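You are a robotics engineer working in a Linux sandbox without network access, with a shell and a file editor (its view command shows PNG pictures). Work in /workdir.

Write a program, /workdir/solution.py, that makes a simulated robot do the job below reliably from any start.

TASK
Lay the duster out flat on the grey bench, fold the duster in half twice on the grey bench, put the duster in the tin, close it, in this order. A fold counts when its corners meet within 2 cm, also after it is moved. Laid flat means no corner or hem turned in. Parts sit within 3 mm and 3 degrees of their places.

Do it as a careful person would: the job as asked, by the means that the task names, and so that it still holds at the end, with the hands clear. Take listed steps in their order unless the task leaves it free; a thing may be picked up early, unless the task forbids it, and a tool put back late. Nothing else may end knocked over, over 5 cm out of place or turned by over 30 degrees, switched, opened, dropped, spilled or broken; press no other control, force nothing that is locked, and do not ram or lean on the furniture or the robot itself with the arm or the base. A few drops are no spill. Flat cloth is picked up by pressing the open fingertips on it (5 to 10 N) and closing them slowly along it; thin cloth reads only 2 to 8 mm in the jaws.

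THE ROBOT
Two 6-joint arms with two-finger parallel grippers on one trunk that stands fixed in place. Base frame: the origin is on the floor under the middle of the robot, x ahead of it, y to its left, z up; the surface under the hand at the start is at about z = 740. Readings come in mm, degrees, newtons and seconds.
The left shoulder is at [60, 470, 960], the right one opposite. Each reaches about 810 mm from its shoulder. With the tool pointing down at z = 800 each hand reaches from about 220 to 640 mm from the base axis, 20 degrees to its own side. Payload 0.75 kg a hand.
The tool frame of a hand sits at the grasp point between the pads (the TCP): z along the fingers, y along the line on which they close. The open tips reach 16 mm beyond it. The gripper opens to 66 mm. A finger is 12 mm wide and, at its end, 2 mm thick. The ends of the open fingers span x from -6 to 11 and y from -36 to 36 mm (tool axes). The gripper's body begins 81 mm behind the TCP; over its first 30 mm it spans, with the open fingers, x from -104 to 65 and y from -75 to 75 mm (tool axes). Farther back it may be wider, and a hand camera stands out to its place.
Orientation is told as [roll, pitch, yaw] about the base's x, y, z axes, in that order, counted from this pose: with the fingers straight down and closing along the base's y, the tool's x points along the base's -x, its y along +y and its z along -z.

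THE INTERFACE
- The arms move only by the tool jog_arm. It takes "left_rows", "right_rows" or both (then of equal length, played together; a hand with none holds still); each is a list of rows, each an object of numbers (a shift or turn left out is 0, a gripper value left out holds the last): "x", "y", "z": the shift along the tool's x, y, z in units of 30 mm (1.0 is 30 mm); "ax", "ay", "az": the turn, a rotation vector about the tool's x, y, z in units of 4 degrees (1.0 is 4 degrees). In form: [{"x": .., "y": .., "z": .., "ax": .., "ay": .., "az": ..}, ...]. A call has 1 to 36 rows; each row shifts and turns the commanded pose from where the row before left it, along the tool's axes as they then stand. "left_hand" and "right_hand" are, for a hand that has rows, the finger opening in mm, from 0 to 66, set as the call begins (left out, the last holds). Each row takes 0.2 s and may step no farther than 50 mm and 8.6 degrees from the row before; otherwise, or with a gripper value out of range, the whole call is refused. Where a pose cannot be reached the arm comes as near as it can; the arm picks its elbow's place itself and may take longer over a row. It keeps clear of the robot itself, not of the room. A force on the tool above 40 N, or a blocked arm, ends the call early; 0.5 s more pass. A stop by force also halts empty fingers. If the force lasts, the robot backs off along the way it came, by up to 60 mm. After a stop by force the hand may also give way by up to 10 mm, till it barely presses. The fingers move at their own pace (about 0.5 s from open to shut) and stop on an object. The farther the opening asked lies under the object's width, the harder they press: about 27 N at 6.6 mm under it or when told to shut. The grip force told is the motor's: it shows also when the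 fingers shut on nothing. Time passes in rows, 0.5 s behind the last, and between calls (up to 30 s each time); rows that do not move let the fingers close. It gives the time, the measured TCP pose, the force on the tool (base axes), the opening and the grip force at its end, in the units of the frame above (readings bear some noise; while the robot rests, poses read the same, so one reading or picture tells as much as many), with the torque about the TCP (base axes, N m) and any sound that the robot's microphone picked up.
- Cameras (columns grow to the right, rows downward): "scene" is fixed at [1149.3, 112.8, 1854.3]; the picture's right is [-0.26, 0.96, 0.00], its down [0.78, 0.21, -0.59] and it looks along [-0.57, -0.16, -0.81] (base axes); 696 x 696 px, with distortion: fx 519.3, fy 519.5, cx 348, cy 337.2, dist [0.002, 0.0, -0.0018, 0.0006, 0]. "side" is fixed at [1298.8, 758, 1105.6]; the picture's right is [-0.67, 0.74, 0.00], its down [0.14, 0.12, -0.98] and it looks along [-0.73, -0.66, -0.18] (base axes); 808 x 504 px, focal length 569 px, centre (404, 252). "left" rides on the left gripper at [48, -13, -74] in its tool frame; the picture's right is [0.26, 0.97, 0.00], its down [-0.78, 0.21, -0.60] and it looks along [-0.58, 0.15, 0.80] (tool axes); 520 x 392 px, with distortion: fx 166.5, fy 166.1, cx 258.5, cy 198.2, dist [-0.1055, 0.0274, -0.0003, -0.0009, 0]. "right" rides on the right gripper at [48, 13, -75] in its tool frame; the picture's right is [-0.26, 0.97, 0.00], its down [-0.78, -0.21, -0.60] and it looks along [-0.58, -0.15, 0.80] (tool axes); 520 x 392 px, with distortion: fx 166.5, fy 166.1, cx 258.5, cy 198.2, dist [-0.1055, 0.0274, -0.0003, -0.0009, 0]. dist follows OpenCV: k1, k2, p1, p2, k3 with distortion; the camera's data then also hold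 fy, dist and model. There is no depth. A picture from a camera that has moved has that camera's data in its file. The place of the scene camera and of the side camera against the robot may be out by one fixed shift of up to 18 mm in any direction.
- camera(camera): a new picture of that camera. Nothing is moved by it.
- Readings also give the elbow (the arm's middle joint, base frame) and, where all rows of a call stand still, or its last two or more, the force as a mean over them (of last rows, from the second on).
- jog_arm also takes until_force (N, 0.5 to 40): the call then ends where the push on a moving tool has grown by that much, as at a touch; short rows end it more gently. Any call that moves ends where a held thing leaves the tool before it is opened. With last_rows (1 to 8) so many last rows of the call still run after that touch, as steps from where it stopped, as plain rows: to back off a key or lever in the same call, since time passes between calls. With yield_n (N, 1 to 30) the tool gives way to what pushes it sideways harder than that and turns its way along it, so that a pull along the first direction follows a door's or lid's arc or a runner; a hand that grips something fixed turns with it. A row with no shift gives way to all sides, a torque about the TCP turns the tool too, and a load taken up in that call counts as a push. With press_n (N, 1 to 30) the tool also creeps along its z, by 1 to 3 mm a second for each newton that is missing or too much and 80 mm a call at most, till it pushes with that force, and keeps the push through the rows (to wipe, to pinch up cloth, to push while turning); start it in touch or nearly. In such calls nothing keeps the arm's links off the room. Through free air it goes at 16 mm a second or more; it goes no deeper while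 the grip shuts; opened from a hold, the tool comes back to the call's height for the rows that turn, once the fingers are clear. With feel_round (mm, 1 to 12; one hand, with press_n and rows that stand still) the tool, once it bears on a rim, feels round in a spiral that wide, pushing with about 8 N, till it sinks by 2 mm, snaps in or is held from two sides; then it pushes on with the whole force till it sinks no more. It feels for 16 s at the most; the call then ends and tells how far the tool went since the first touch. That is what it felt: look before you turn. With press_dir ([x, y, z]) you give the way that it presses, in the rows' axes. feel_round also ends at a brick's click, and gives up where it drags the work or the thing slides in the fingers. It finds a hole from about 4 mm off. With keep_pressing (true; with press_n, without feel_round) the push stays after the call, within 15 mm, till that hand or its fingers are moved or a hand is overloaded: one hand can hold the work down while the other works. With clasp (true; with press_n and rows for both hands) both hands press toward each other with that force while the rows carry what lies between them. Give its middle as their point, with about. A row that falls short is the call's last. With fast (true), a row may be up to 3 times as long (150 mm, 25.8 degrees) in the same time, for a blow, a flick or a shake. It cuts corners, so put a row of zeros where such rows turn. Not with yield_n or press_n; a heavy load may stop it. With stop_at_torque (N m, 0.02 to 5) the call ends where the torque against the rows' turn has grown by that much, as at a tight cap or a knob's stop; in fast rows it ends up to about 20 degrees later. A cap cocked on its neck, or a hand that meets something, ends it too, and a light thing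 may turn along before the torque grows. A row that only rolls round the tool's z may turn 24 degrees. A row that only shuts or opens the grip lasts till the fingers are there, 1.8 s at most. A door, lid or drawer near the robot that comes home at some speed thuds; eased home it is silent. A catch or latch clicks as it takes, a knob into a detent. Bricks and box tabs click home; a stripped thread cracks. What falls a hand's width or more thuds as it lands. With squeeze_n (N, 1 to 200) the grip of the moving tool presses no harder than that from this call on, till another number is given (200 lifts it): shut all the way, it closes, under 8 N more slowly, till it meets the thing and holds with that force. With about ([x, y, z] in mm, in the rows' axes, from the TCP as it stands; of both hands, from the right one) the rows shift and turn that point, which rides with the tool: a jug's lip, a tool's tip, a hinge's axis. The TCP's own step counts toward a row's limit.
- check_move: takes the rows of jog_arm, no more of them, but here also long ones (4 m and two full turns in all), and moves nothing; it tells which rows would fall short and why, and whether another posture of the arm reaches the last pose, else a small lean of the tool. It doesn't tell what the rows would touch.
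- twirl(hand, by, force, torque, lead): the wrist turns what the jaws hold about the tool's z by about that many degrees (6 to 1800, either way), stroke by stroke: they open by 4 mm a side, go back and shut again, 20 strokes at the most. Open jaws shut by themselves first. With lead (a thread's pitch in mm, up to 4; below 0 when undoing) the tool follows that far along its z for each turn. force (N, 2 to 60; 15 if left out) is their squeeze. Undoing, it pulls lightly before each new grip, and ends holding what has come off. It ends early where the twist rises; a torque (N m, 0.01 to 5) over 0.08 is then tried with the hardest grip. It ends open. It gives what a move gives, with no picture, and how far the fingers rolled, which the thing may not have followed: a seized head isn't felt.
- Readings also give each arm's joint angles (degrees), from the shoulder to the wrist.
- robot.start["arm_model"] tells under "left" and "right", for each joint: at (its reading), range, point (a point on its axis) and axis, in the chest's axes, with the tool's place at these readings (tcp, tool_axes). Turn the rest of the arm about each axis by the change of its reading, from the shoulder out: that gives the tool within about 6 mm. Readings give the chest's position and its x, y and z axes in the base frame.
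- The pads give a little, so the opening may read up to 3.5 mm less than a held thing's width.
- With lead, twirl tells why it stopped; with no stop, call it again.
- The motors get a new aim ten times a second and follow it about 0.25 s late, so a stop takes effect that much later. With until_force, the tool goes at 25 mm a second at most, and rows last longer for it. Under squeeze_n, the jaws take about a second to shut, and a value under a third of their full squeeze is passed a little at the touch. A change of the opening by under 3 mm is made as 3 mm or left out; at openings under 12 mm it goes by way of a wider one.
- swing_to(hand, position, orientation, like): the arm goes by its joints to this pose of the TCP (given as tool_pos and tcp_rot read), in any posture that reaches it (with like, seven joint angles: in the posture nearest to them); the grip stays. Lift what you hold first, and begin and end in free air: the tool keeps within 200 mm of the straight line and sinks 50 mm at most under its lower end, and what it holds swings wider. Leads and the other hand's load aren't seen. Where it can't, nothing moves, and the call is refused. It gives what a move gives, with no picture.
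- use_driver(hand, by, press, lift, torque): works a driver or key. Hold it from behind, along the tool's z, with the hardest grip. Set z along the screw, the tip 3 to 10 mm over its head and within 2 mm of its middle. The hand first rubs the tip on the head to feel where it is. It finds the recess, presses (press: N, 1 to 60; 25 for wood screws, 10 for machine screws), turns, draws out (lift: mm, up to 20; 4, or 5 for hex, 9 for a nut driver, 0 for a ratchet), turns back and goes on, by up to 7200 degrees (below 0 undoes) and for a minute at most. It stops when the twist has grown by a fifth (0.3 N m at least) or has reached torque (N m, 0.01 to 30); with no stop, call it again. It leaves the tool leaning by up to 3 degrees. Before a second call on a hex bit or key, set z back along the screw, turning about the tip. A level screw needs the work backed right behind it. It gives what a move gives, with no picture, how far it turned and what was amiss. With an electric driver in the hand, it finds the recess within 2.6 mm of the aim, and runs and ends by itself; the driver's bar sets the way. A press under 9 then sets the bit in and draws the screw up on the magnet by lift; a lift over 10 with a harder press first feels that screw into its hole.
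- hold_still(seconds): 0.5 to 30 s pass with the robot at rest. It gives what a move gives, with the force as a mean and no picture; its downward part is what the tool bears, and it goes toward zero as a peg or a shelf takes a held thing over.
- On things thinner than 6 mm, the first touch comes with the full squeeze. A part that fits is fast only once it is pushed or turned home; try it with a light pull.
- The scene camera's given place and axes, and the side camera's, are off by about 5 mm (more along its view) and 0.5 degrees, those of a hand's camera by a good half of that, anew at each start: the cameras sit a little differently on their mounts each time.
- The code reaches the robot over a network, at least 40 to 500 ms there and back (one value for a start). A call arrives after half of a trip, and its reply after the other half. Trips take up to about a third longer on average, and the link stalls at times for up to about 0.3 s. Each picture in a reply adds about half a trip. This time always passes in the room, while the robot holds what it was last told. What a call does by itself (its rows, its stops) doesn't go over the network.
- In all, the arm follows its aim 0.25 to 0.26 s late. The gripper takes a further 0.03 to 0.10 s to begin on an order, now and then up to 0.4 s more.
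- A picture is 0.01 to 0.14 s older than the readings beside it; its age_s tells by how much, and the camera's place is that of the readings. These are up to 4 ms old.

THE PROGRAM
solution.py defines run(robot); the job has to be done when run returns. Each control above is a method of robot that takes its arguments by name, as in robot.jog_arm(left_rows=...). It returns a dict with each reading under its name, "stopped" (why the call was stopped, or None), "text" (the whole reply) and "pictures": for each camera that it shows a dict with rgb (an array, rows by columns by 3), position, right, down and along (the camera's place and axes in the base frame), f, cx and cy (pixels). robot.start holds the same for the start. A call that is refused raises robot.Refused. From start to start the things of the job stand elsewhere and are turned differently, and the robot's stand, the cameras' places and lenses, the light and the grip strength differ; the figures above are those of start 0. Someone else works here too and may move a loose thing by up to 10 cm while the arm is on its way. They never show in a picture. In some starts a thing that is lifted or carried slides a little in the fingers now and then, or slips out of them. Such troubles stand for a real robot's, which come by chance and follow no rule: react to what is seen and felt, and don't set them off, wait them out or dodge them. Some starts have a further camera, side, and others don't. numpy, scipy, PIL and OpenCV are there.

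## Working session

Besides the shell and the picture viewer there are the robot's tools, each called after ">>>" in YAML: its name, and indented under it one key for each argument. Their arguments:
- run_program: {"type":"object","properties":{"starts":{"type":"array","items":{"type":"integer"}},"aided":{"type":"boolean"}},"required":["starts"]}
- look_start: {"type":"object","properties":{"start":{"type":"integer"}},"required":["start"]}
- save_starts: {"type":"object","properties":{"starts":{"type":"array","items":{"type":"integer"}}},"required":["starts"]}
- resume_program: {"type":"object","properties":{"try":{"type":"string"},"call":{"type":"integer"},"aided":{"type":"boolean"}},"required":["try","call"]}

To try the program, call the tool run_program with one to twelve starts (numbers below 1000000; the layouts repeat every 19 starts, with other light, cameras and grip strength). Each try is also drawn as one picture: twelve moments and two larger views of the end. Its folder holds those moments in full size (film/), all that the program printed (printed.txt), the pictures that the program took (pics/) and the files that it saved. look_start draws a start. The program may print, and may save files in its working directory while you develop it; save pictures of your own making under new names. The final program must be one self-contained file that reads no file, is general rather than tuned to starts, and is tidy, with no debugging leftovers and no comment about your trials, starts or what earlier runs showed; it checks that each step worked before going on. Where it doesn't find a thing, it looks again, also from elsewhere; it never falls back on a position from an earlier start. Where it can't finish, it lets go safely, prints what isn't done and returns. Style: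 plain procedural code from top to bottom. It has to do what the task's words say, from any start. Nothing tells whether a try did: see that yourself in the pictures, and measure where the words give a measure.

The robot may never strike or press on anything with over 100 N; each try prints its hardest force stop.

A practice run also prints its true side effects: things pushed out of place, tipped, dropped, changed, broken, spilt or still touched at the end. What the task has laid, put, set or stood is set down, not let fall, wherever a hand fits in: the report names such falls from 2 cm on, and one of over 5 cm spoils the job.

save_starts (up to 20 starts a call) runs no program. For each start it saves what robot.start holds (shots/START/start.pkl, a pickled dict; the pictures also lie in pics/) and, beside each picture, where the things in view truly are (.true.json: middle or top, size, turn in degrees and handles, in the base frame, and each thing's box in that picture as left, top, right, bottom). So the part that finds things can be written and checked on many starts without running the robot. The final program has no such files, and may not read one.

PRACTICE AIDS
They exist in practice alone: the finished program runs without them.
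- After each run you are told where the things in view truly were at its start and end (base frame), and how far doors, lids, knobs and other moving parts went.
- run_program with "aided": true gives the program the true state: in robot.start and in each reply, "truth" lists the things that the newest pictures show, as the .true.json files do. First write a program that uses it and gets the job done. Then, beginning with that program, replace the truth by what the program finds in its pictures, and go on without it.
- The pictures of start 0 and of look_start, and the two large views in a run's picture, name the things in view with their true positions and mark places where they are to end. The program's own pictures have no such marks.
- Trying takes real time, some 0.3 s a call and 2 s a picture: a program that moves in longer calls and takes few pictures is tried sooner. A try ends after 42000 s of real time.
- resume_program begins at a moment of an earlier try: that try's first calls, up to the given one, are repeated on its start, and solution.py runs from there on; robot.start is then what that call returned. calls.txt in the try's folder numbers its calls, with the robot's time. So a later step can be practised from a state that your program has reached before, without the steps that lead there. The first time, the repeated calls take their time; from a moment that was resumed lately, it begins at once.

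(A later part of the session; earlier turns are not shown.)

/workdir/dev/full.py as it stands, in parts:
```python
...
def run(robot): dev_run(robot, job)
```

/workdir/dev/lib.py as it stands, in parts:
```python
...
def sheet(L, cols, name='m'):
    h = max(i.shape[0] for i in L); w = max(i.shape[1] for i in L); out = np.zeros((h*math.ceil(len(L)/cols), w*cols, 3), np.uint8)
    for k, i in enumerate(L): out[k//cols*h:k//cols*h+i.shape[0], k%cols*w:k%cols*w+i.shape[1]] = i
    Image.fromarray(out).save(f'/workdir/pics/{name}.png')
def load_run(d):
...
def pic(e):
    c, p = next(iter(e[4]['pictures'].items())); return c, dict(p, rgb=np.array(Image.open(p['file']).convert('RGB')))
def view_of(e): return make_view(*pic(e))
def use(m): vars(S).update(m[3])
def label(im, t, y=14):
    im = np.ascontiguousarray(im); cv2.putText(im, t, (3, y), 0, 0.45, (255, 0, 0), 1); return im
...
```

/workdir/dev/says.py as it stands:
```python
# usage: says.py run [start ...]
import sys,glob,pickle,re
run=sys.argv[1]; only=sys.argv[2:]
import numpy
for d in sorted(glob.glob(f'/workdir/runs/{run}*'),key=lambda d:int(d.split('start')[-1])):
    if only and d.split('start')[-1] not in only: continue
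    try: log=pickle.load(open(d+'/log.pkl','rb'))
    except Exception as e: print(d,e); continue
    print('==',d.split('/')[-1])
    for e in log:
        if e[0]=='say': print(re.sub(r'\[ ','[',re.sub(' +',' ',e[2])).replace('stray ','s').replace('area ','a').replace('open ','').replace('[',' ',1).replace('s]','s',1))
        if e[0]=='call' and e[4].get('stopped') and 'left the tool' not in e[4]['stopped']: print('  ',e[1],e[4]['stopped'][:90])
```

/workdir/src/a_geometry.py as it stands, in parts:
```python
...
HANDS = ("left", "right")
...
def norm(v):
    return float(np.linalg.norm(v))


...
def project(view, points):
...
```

View /workdir/pics/m.png

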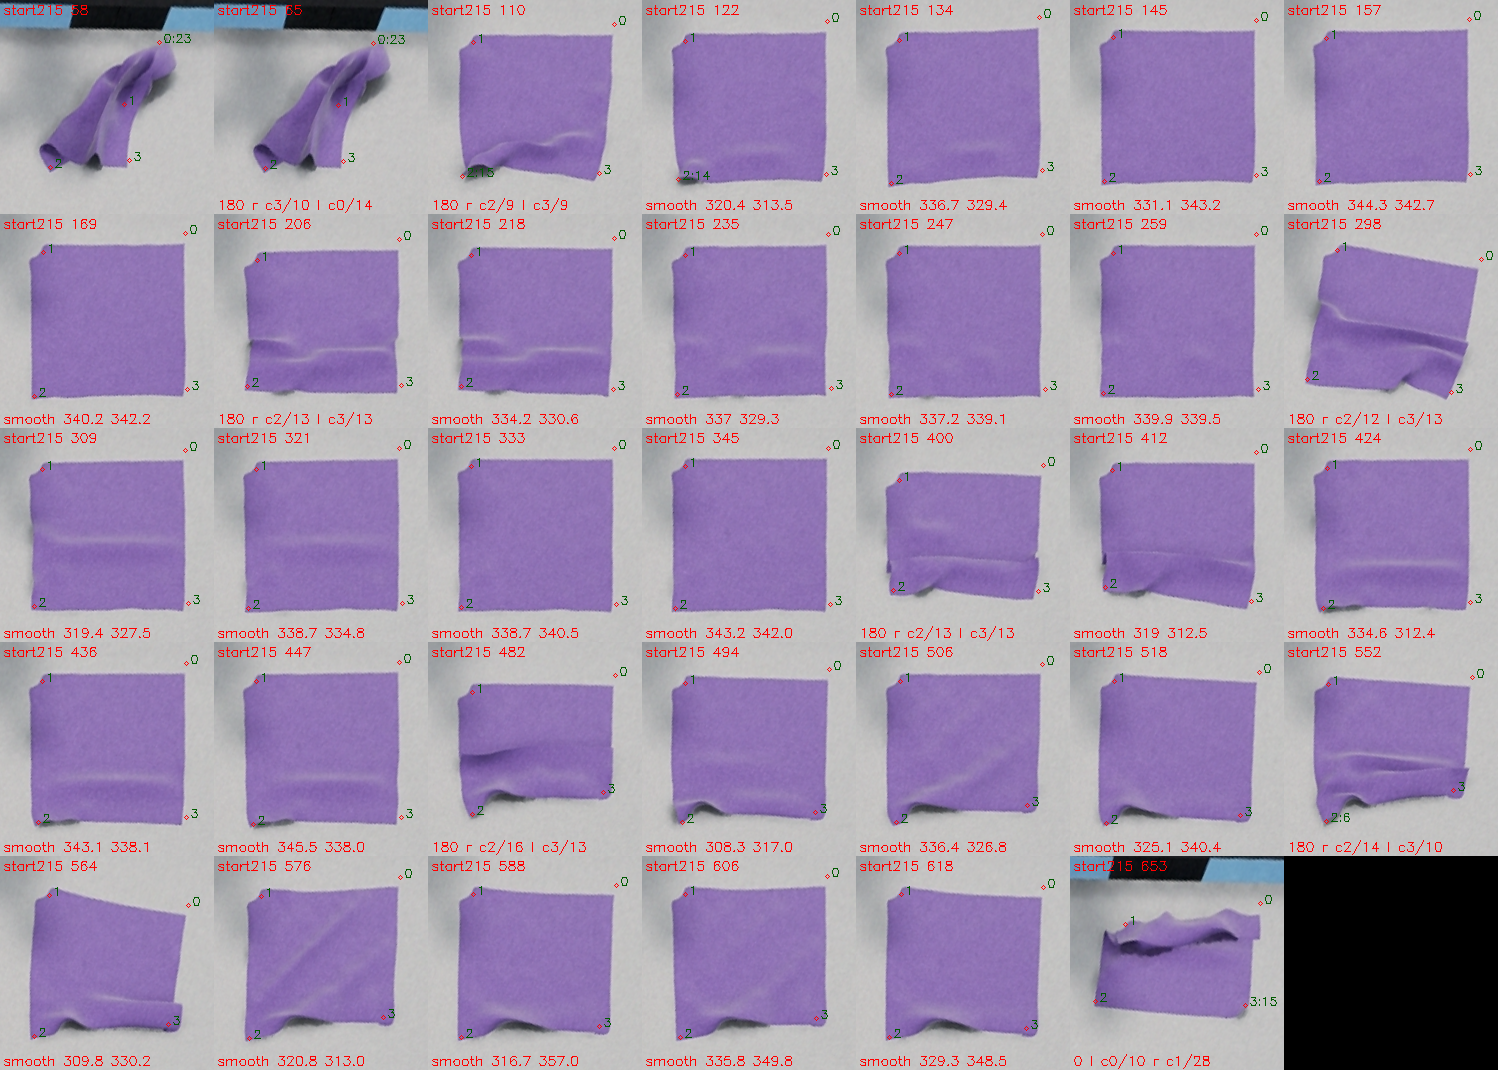

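```bash
cd /workdir; python3 dev/sees.py 7 057_start213 && cp pics/m.png pics/m1.png; python3 dev/sees.py 7 057_start217 && cp pics/m.png pics/m2.png; python3 dev/sees.py 7 057_start219 && cp pics/m.png pics/m3.png
```

```text
(no output)
```

View /workdir/pics/m1.png

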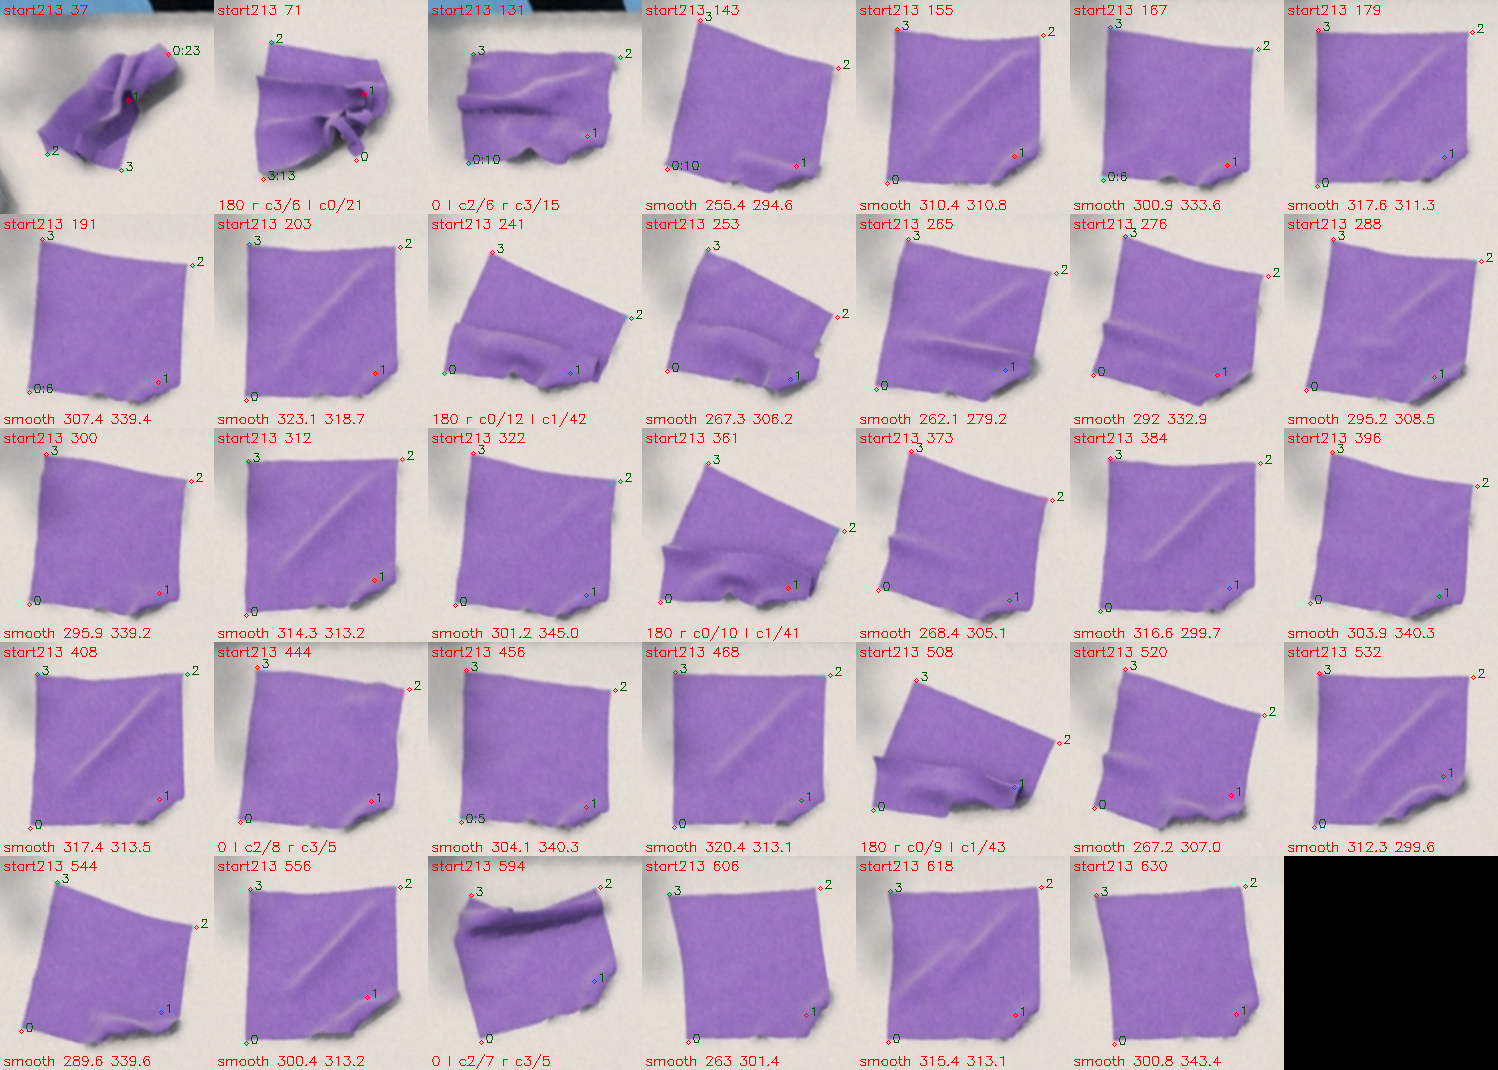

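View /workdir/pics/m2.png

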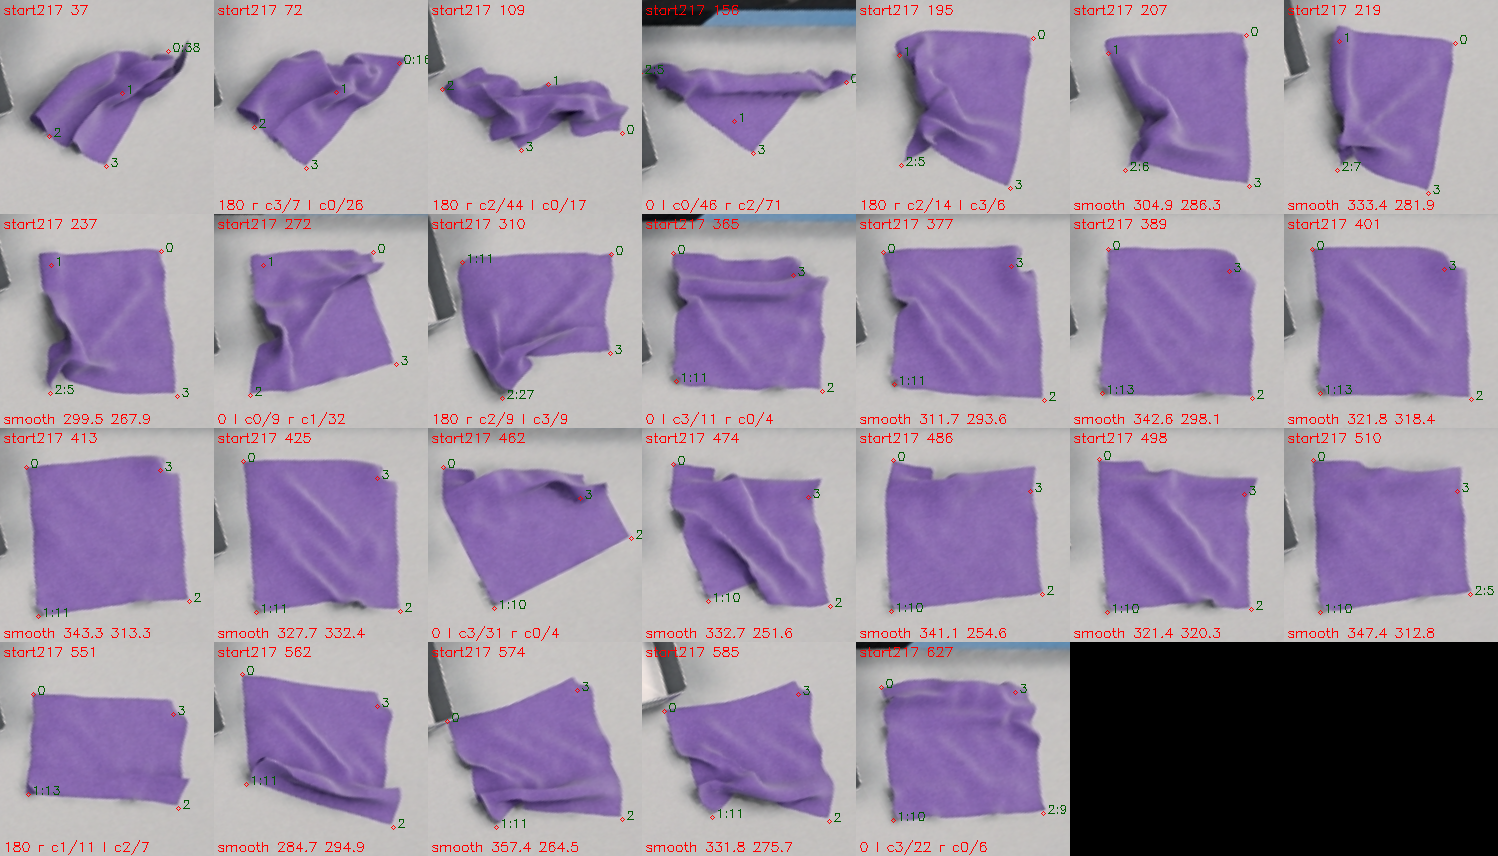

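View /workdir/pics/m3.png

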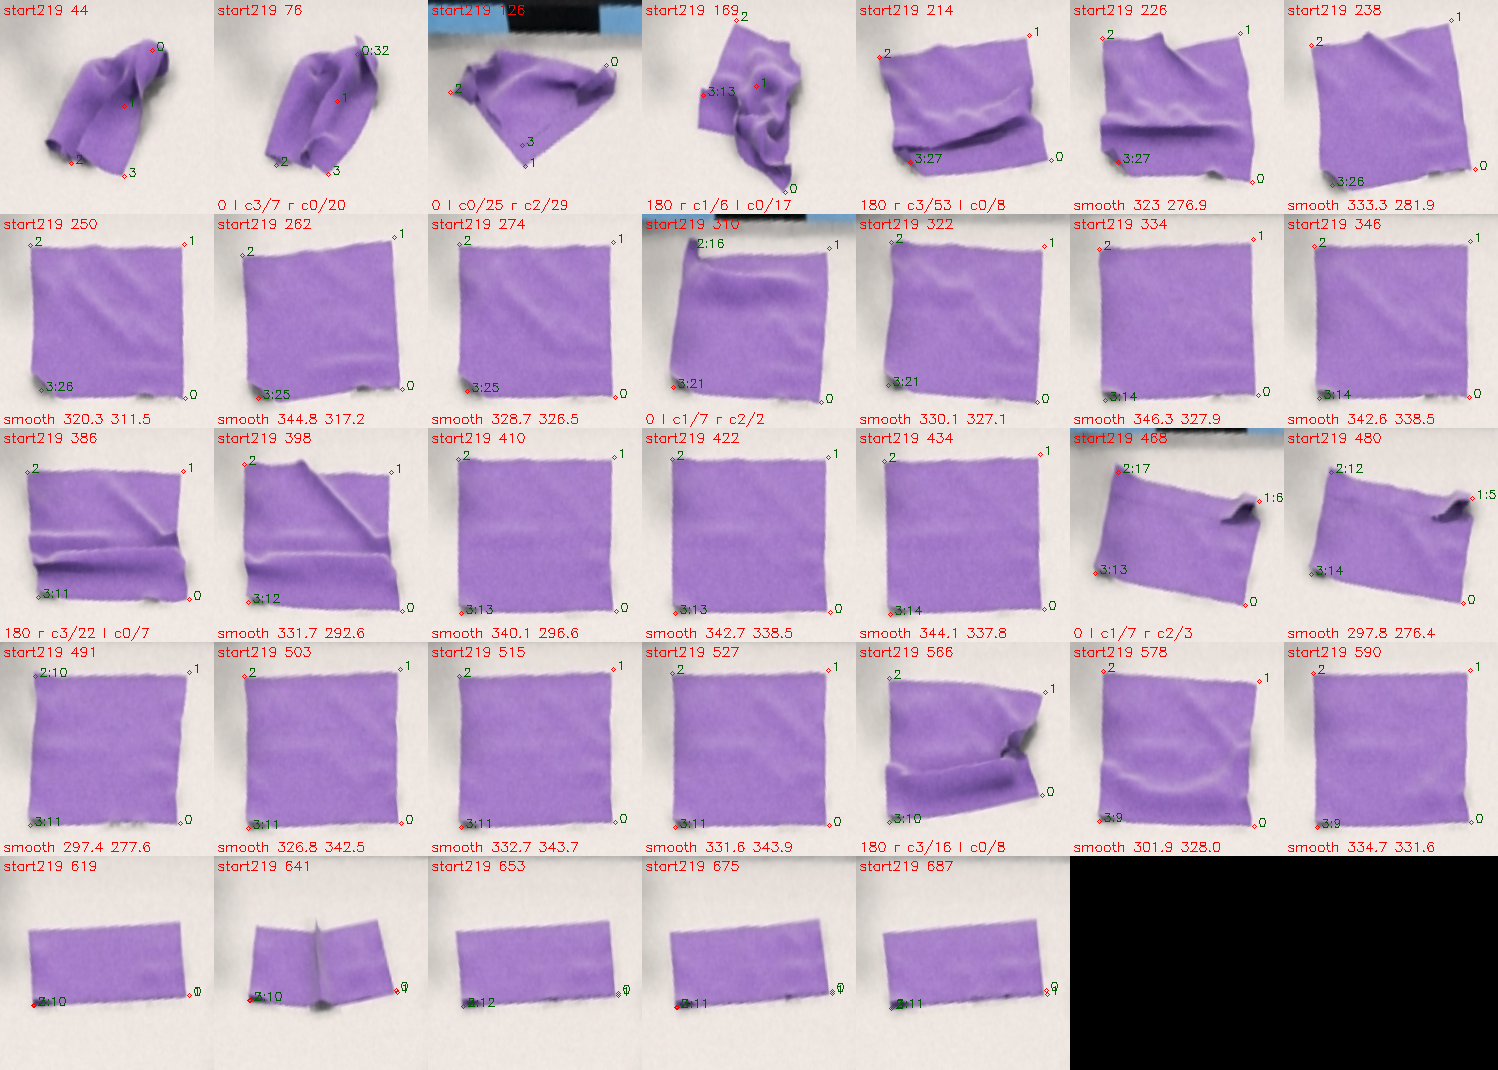

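```bash
cd /workdir; cat dev/lib.py; cat dev/strip.py; python3 dev/says.py 057 215 | head -60
```

```text
import glob, pickle, json, sys, time
from PIL import Image
for f in sorted(glob.glob('/workdir/src/*.py')): exec(compile(open(f).read(), f, 'exec'))
np.set_printoptions(precision=1, suppress=True, linewidth=200)
def load_start(st):
    s = pickle.load(open(f'/workdir/shots/{st}/start.pkl', 'rb'))
    S.arm = {h: load_arm(h, s) for h in HANDS}; S.scene_error = np.zeros(6)
    T = {t['name']: t for t in json.load(open(f'/workdir/shots/{st}/pics/000_scene.true.json'))['things']}
    return s, {'bench': np.r_[T['grey bench']['top'][:2], 0.], 'lid': np.r_[T['blue lid']['centre'][:2], T['blue lid']['yaw']], 'tin': np.r_[T['tin']['centre'][:2], T['tin']['yaw']]}
def diff(a, b): return None if a is None else np.r_[a[:2]-b[:2], wrap(a[2]-b[2], 90)]
def u8(im): return (np.clip(im*190, 0, 255)).astype(np.uint8)
def sheet(L, cols, name='m'):
    h = max(i.shape[0] for i in L); w = max(i.shape[1] for i in L); out = np.zeros((h*math.ceil(len(L)/cols), w*cols, 3), np.uint8)
    for k, i in enumerate(L): out[k//cols*h:k//cols*h+i.shape[0], k%cols*w:k%cols*w+i.shape[1]] = i
    Image.fromarray(out).save(f'/workdir/pics/{name}.png')
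def load_run(d):
    d = f'/workdir/runs/{d}'; log = pickle.load(open(d + '/log.pkl', 'rb'))
    files = sorted(f for f in glob.glob(d + '/pics/*.png') if not f.split('/')[-1].startswith('000_'))
    k = len(files) - sum(len(e[4]['pictures']) for e in log if e[0] == 'call')
    for e in log:
        if e[0] == 'call':
            for c, p in e[4]['pictures'].items():
                p['file'] = files[k] if 0 <= k < len(files) else None; k += 1
    return log
def pic(e):
    c, p = next(iter(e[4]['pictures'].items())); return c, dict(p, rgb=np.array(Image.open(p['file']).convert('RGB')))
def view_of(e): return make_view(*pic(e))
def use(m): vars(S).update(m[3])
def label(im, t, y=14):
    im = np.ascontiguousarray(im); cv2.putText(im, t, (3, y), 0, 0.45, (255, 0, 0), 1); return im
def P(x,h):
    ax=Rotation.from_euler("xyz",x[4][h+"_tcp_rot"],degrees=True).as_matrix()@DOWN_POSE
    return pose_at(h,inverse(S.arm[h],np.array(x[4][h+'_tool_pos']),ax))
def trace(run,a,b,hands=HANDS):
    log=load_run(run); use([e for e in log if e[0]=='mark'][0])
    for e in log:
        if e[0]=='call' and a<=e[1]<=b:
            if e[2]=='camera':
                d=[t for t in e[4].get('truth') or [] if t['name']=='duster']
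                print(e[1],'cam',e[3]['camera'],np.array(d[0]['own_corners']).astype(int).tolist() if d else '')
            else:
                print(e[1],f"{e[4]['time']:.0f}s",*[f"{h[0]} {P(e,h)[0]-[0,0,740]} yaw{heading(-P(e,h)[1][:,0]):.0f} z{P(e,h)[1][:2,2]*57} F{e[4][h+'_wrist_force'][2]:.0f} g{e[4][h+'_finger_gap']}" for h in hands], e[4]['stopped'] or '', [l for l in e[4]['text'].split('\n') if ':' not in l or 'row' in l] or '')
# usage: strip.py cols run first last  -> all pictures taken, cropped round the duster
exec(open('/workdir/dev/lib.py').read())
cols=int(sys.argv[1]); L=[]; W=1400//cols
for spec in sys.argv[2:]:
    run,a,b=spec.split(':')[:3]; only=spec.split(':')[3:]; log=load_run(run); use([e for e in log if e[0]=='mark'][0])
    for e in log:
        if e[0]=='call' and e[2]=='camera' and int(a)<=e[1]<=int(b) and (not only or e[3]['camera'] in only):
            c,p=pic(e); rgb=p['rgb']; m=is_purple(cv2.blur(rgb,(3,3)).astype(np.float32)/180); m=cv2.morphologyEx(m.astype(np.uint8),cv2.MORPH_OPEN,np.ones((3,3)))
            n,lab,stt,cen=cv2.connectedComponentsWithStats(m)
            if c in HANDS or n<2: crop=rgb[40:,30:-30]
            else:
                k=1+stt[1:,4].argmax(); x,y=stt[k,0]+stt[k,2]//2,stt[k,1]+stt[k,3]//2; r=int(max(55,stt[k,2]*0.62,stt[k,3]*0.8)); crop=rgb[max(0,y-r*3//4):y+r*3//4,max(0,x-r):x+r]
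            L.append(label(cv2.resize(crop,(W,W*3//4),interpolation=cv2.INTER_CUBIC),f'{run[-7:]} {e[1]} {c}'))
sheet(L,cols)
== 057_start215
 21 29s calibrated 0.88/223 0.98/616 0.99/613
 27 41s closely left lid [0. 0. 0.] 0 [0. 0. 0. 0.]
 31 48s lid moved False [-147.7 -195.2]
 44 73s lid moved True [-77.3 -86.9]
 57 94s lid moved True [-3.7 -0.1]
 58 94s SEE [263 111] s58 a0.34 | 0.33 [89 115 124 153 195 264] top 58
 58 94s pair 180.0 r c3/10 l c0/14
 65 107s SEE [263 111] s58 a0.34 | 0.33 [89 115 124 153 195 264] top 58
 65 107s pair 180.0 r c2/9 l c3/9
 93 153s taut 198.4
 94 153s length 190.0
 110 178s SEE [217 237] s19 a0.88 | 0.9 [214 219 226 238 289 342] top 24
 110 178s smooth 320.4 313.5
 122 198s SEE [234 242] s19 a0.97 | 0.97 [220 228 235 243 308 345] top 14
 122 198s smooth 336.7 329.4
 134 217s SEE [234 242] s20 a0.98 | 0.99 [226 227 240 243 307 353] top 7
 134 217s smooth 331.1 343.2
 145 235s SEE [240 244] s18 a1.01 | 1.0 [228 229 242 247 316 352] top 3
 145 235s smooth 344.3 342.7
 157 254s SEE [240 243] s18 a1.01 | 1.0 [227 229 241 247 315 352] top 4
 157 254s smooth 340.2 342.2
 169 274s SEE [240 244] s18 a1.01 | 1.0 [228 229 243 247 316 352] top 3
 169 274s pair 180.0 r c2/13 l c3/13
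 189 307s taut 220.5
 190 307s length 182.0
 206 330s SEE [225 239] s17 a0.92 | 0.95 [201 228 231 245 303 336] top 19
 206 330s smooth 334.2 330.6
 218 349s SEE [230 242] s17 a0.96 | 0.97 [209 228 240 242 310 338] top 17
 218 349s smooth 337.0 329.3
 235 376s SEE [238 242] s18 a0.99 | 1.0 [222 229 244 245 314 349] top 10
 235 376s smooth 337.2 339.1
 247 395s SEE [240 242] s17 a1.00 | 1.0 [224 229 244 246 317 349] top 6
 247 395s smooth 339.9 339.5
 259 415s SEE [241 243] s19 a1.01 | 1.0 [224 228 246 247 316 350] top 5
 259 415s pair 180.0 r c2/12 l c3/13
 281 451s taut 222.5
 282 451s length 178.0
 298 474s SEE [218 243] s20 a0.89 | 0.9 [209 217 228 229 289 335] top 20
 298 474s smooth 319.4 327.5
 309 493s SEE [235 243] s17 a0.99 | 1.0 [217 229 244 245 315 345] top 10
 309 493s smooth 338.7 334.8
 321 513s SEE [238 244] s18 a1.00 | 1.0 [222 229 244 246 315 349] top 8
 321 513s smooth 338.7 340.5
 333 533s SEE [240 244] s18 a1.01 | 1.0 [225 229 246 248 318 350] top 4
 333 533s smooth 343.2 342.0
 345 552s SEE [241 244] s18 a1.01 | 1.0 [226 230 247 248 318 352] top 5
 345 552s pair 180.0 r c2/13 l c3/13
 363 581s pinch [0.0, 2.0]
 383 610s taut 233.0
 384 610s length 154.0
 400 634s SEE [195 240] s18 a0.80 | 0.81 [174 200 229 230 282 310] top 19
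 400 634s smooth 319.0 312.5
 412 654s SEE [219 243] s18 a0.90 | 0.92 [185 230 233 236 303 320] top 21
 412 654s smooth 334.6 312.4
 424 674s SEE [234 244] s19 a0.99 | 0.99 [223 229 235 243 312 345] top 12
 424 674s smooth 343.1 338.1
 436 693s SEE [236 244] s18 a0.99 | 0.99 [225 230 236 245 315 345] top 11
 436 693s smooth 345.5 338.0
 447 712s SEE [236 243] s18 a0.99 | 0.99 [226 229 235 246 315 346] top 10
```

```bash
cd /workdir; cat > dev/t70.py <<'E'
# usage: t70.py cols run:first:last:corner[:cams]  close-ups round one true corner
exec(open('/workdir/dev/lib.py').read())
cols=int(sys.argv[1]); W=1500//cols; L=[]
for spec in sys.argv[2:]:
    run,a,b,k,*cams=spec.split(':'); log=load_run(run); use([e for e in log if e[0]=='mark'][0])
    for e in log:
        if e[0]=='call' and e[2]=='camera' and int(a)<=e[1]<=int(b) and (not cams or e[3]['camera'] in cams):
            d=[t for t in e[4].get('truth') or [] if t['name']=='duster']
            if not d: continue
            c,p=pic(e); v=view_of(e); C=np.array(d[0]['own_corners'][int(k)]); px=project(v,C); dist=norm(C-v.place)
            if c in HANDS and dist>260: continue
            r=int(max(20,70*v.focal[0]/dist)); x,y=px.astype(int); im=np.pad(p['rgb'],((300,300),(300,300),(0,0)))
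            if not(0<x<p['rgb'].shape[1] and 0<y<p['rgb'].shape[0]): continue
            crop=cv2.resize(im[300+y-r:300+y+r,300+x-r:300+x+r],(W,W),interpolation=cv2.INTER_CUBIC); cv2.circle(crop,(W//2,W//2),2,(255,255,0),1)
            L.append(label(crop,f'{run[-3:]} {e[1]} {c} z{C[2]-740:.0f}'))
sheet(L[:cols*5],cols)
E
python3 dev/t70.py 6 057_start215:90:210:1:left:right:side 057_start213:410:450:1:left:right:side
```

```text
(no output)
```

View /workdir/pics/m.png

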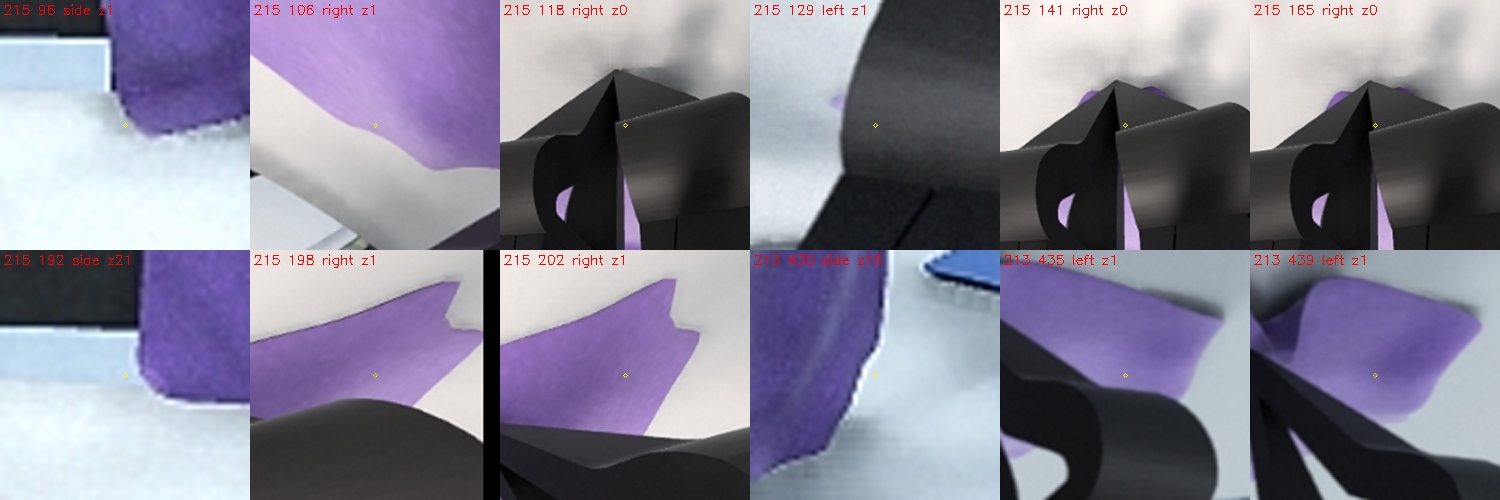

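```bash
cd /workdir; cat > dev/t71.py <<'E'
import pickle,glob,re,sys
import numpy as np
for r in sys.argv[1:]:
  for d in sorted(glob.glob(f'/workdir/runs/{r}*'),key=lambda d:int(d.split('start')[-1].split('_')[0])):
    try: log=pickle.load(open(d+'/log.pkl','rb'))
    except Exception: continue
    s=''; n=0
    for e in log:
        if e[0]=='say' and ' pair ' in e[2]:
            m=re.search(r'pair (\S+) \w c(\d)/(\d+) \w c(\d)/(\d+)',e[2])
            if m: s+=f' |{m[2]}{"" if int(m[3])<20 else "?"}{m[4]}{"" if int(m[5])<20 else "?"}'
        if e[0]=='mark' and e[2]=='flat': s+=' FLAT'
        if e[0]=='mark' and e[2]=='see' and e[4] and 'duster' in e[4]:
            T=e[4]['duster']; C=np.array(T['own_corners'])
            if T['lies_open']<0.85: continue
            best=None
            for i in range(4):
                A,B,D=C[(i+1)%4],C[(i+2)%4],C[(i+3)%4]
                bad=max(abs(np.linalg.norm(A-B)-243),abs(np.linalg.norm(D-B)-243),abs(np.linalg.norm(A-D)-344)/1.4)
                if best is None or bad<best[0]: best=(bad,i,np.linalg.norm((A+D-B-C[i])[:2]),C[i,2]-740)
            if best[0]<12 and best[2]>17: s+=f' c{best[1]}:{best[2]:.0f}z{best[3]:.0f}'; n+=1
            else: s+=' .'
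    if n>=3: print(d.split('/')[-1],s)
E
python3 dev/t71.py 03 04 05
```

```text
035_start0  |30? |3?0 |12 c1:89z1 . c1:30z1 . |30 c1:25z10 |30 . |30 . |30? . |12 . c1:59z1 |30 . . . |30
032_start0  |23 |0?1 |23 c3:70z1 . c3:50z1 . |01 c0:52z1 . c0:46z1 c0:51z1 c0:42z1 |1?3? |1?2 |3?0? |1?2 . |23?
035_start3  |2?0 |01 |2?3 |01? |1?2? |30 c3:86z3 |3?0 . |12 c1:43z6 c2:20z7 . . |30 . . . |30
032_start3  |2?3 c3:88z2 |01 c0:45z1 . c0:42z1 c0:45z1 c0:43z1 |23 . . . . . |0?1? . |01? |1?2? |1?3? |1?3? |3?1? |20
032_start6  |23 c3:74z1 |01 c1:20z6 |01 . |23 c3:50z1 c3:49z1 c3:51z1 c3:48z1 c3:49z1 |2?2? |0?1 |23? . . FLAT
032_start7  |30 . . FLAT |21 |30 |12 . |12 |2?0 |03 c3:54z1 c3:36z1 c3:37z1 |21 c3:37z1 c3:32z1 |21
038_start8  |30 |30? |23 c3:64z0 . c3:47z1 c3:48z1 c3:40z1 |01 |01 . |01 |01 |23 |01 |23
032_start8  |2?3 . |01 |23 c2:63z3 c1:39z1 . FLAT |10 c3:63z1 . . . . FLAT
038_start9  |30? |23 . |01 . . c1:30z1 c1:19z1 |23 . c3:18z1 . . FLAT |0?1?
035_start9  |30? c3:28z2 . FLAT |03? |31 |30 |23 c3:20z1 c3:23z1 c3:29z1 |01 c2:44z1 . c2:44z1 |01 . |01 .
038_start10  |2?3 |2?0? |1?3 . . |30 . c1:70z1 c1:52z2 c1:47z1 c1:56z1 |23 . . . . . . |01
035_start17  |23 |30 c3:22z7 |12 c3:29z3 . FLAT |12 . FLAT |12 |12 c3:20z15 |12 . |12 . |12
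039_start19  |2?3 |12 c2:53z1 c2:48z1 c2:47z1 |30 c3:23z27 . . FLAT |1?3? |2?1 |10 |32
039_start21  |30 c0:36z1 . c0:33z1 . c0:39z1 c0:43z1 |12 . c3:27z1 . FLAT
039_start23  |23 |12 |30 c1:109z1 . c1:96z1 . c1:102z1 |30 c0:72z1 c0:59z1 . . |30 . . . FLAT
039_start26  |30 c0:45z1 c0:45z1 c0:42z1 |30? c0:95z1 . c0:35z1 . c0:35z1 |30? c0:50z1 c0:32z1 c0:34z1 |30 c1:33z1 . FLAT |21
039_start27  |30 c0:108z1 c0:81z1 c0:83z1 |12 c1:27z1 . FLAT |2?3? |02 |10 |0?2?
039_start28  |30? . c1:84z1 c1:81z1 c1:82z1 |30 c0:39z1 . . . |30 c3:51z1 c3:19z1 . FLAT |20
039_start30  |23 c2:46z1 c2:39z1 c2:41z1 |01 . . FLAT
048_start36  |23 . c1:36z1 c1:33z1 c1:32z1 |30 . c1:33z1 c1:34z1 c1:34z1 c1:35z1 |1?2 . . c1:30z1 c1:31z1 c1:35z1 |30 c1:25z1 c1:21z1 c1:28z1 |30 c1:45z0 c1:32z1 c1:33z1 c1:35z1 |1?2 |30 c3:21z1 c3:20z1 . FLAT
048_start39  |20 |01 |12 |10 . c1:52z21 c1:43z26 |32 c2:40z1 c2:39z1 c2:38z1 c2:44z1 c2:39z1 FLAT |23
048_start41  |23 |30 . c0:58z1 c0:30z1 c0:39z1 c0:22z1 |12 . . . |30 c1:51z1 c1:30z1 c1:30z1 c1:31z1 |30 c1:35z1 . FLAT
051_start43  |20 |0?2? |21? |02? |02? |21 . c1:26z1 c1:27z1 c1:28z1 |03 |21 . . . . . FLAT |02?
051_start44  |23 |23 |01 . . |2?3? . . |01 c1:57z1 c1:32z1 c1:24z1 c1:25z1 |23 . c1:18z1 . FLAT c3:46z5 . FLAT
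051_start46  |30? |30? |2?0 |20? |0?1 |3?0? |0?2? |20 |12 |20? |03 |20 |20? |03 |32 . c3:82z5 c3:79z4 c3:83z6 |10 . . c3:21z1 . c3:19z1 |10 |10
051_start48  |2?0? |30? c1:32z1 c1:24z1 c1:28z1 c1:28z1 |1?2 |30 |23 c3:87z1 c3:59z1 . c3:42z0 |01 |01? c3:20z1 . . FLAT |3?2 |23? |01 . . . FLAT
051_start49  |2?3 . . . |23 |01? |2?3 . . c2:112z4 c2:80z11 |01 c1:39z1 . FLAT
051_start51  |23 c2:70z6 c2:63z6 c2:50z5 |01 . . . |23 . FLAT |3?1? |20 |20 |01 |12 |01
051_start52  |30? |0?2? |20? |2?1? |0?1 |12 . c1:20z1 c1:21z1 . c1:18z1 |12 . . c1:39z1 c1:41z1 c1:39z1 |1?2 c1:42z1 c1:26z5 c1:30z1 |30 . FLAT |02 c1:34z1 c1:37z1 c1:37z1 |1?2 c1:53z1 c1:35z1
051_start53  |30 . . c0:38z1 c0:37z1 c0:38z1 |30 c3:25z1 . . FLAT c3:21z1 . FLAT |20 |20 c0:28z1 . . FLAT |30
054_start92  |30 . c0:37z1 c0:39z1 c0:39z1 c0:37z1 c0:38z1 |12 . . . FLAT
054_start97  |30 |12 c1:19z1 . . FLAT |20 c0:107z1 . c0:45z1 c0:40z1
055_start145  |30 |12 |30 c3:76z1 c3:46z1 . c3:40z2 |12 . . . . . |30 . . FLAT
056_start147  |02? |21 c2:34z1 c3:33z1 c2:37z1 c2:41z1 c2:39z1 |03 . . FLAT
056_start148  |30 |12 . . . . . |30 c0:58z1 c0:21z1 c0:37z1 c0:27z1 |30 . c0:21z1 c0:20z1 . |12 .
055_start154  |30 c0:82z1 . c0:79z1 |30? c0:48z1 c0:34z1 . FLAT
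055_start183  |30 |12 . c2:47z1 c2:39z1 c2:44z1 |30 . . . . FLAT
055_start192  |30 . c0:40z1 c0:44z1 c0:39z1 |30 c3:39z1 c3:21z1 c0:18z1 c3:18z1 . |12 c2:23z1 . FLAT
055_start202  |30 |1?3 |01? c1:90z1 c1:94z1 c1:89z1 |23 . . FLAT
056_start211  |30 c0:45z1 c0:43z1 c0:44z1 |12 . . FLAT
057_start212  |2?0 |2?0 |12? |30 c3:93z1 . c3:61z0 . c3:57z0 |12 c1:20z8 . . . |30 . . . . . |12 . . FLAT
057_start213  |30? |23 . c1:62z1 . c1:67z1 c1:66z1 c1:58z1 |01? c1:90z1 . c1:64z1 . c1:67z1 c1:65z1 |01? . c1:56z1 . c1:57z1 |23 c1:74z1 . c1:65z2 |01? c1:97z1 . c1:83z1 |23 . c1:53z1 .
057_start215  |30 |23 . c1:26z1 c1:23z1 c1:24z1 c1:24z1 c1:25z1 |23 c1:36z1 c1:36z1 c1:29z1 c1:28z1 c1:31z1 |23 . c1:32z1 c1:29z1 c1:31z1 c1:30z1 |23 . c1:22z1 c1:22z1 c1:22z1 |23 . . . |23 . . . . . |01? |02
057_start216  |30 c0:28z1 c0:33z1 c0:36z1 |12 . c2:28z1 . . FLAT |0?2? |21 |2?1 |0?2? |1?0 |02? |2?1 |0?2? |02? |2?0? |0?2? |02? |10 |21
057_start219  |30? |0?2? |10 |3?0 . . c3:23z26 c3:19z25 . |12 c2:29z16 c3:22z21 . . |3?0 . . . . . |12 . . . . |30 . . FLAT
057_start220  |23 |01 c1:17z1 . . FLAT c0:49z1 c0:17z1 . FLAT
```

```bash
cd /workdir; python3 dev/sees.py 8 057_start216:200:9999 057_start227:0:480 && cp pics/m.png pics/m1.png; python3 dev/sees.py 8 057_start210 && cp pics/m.png pics/m2.png
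```

```text
(no output)
```

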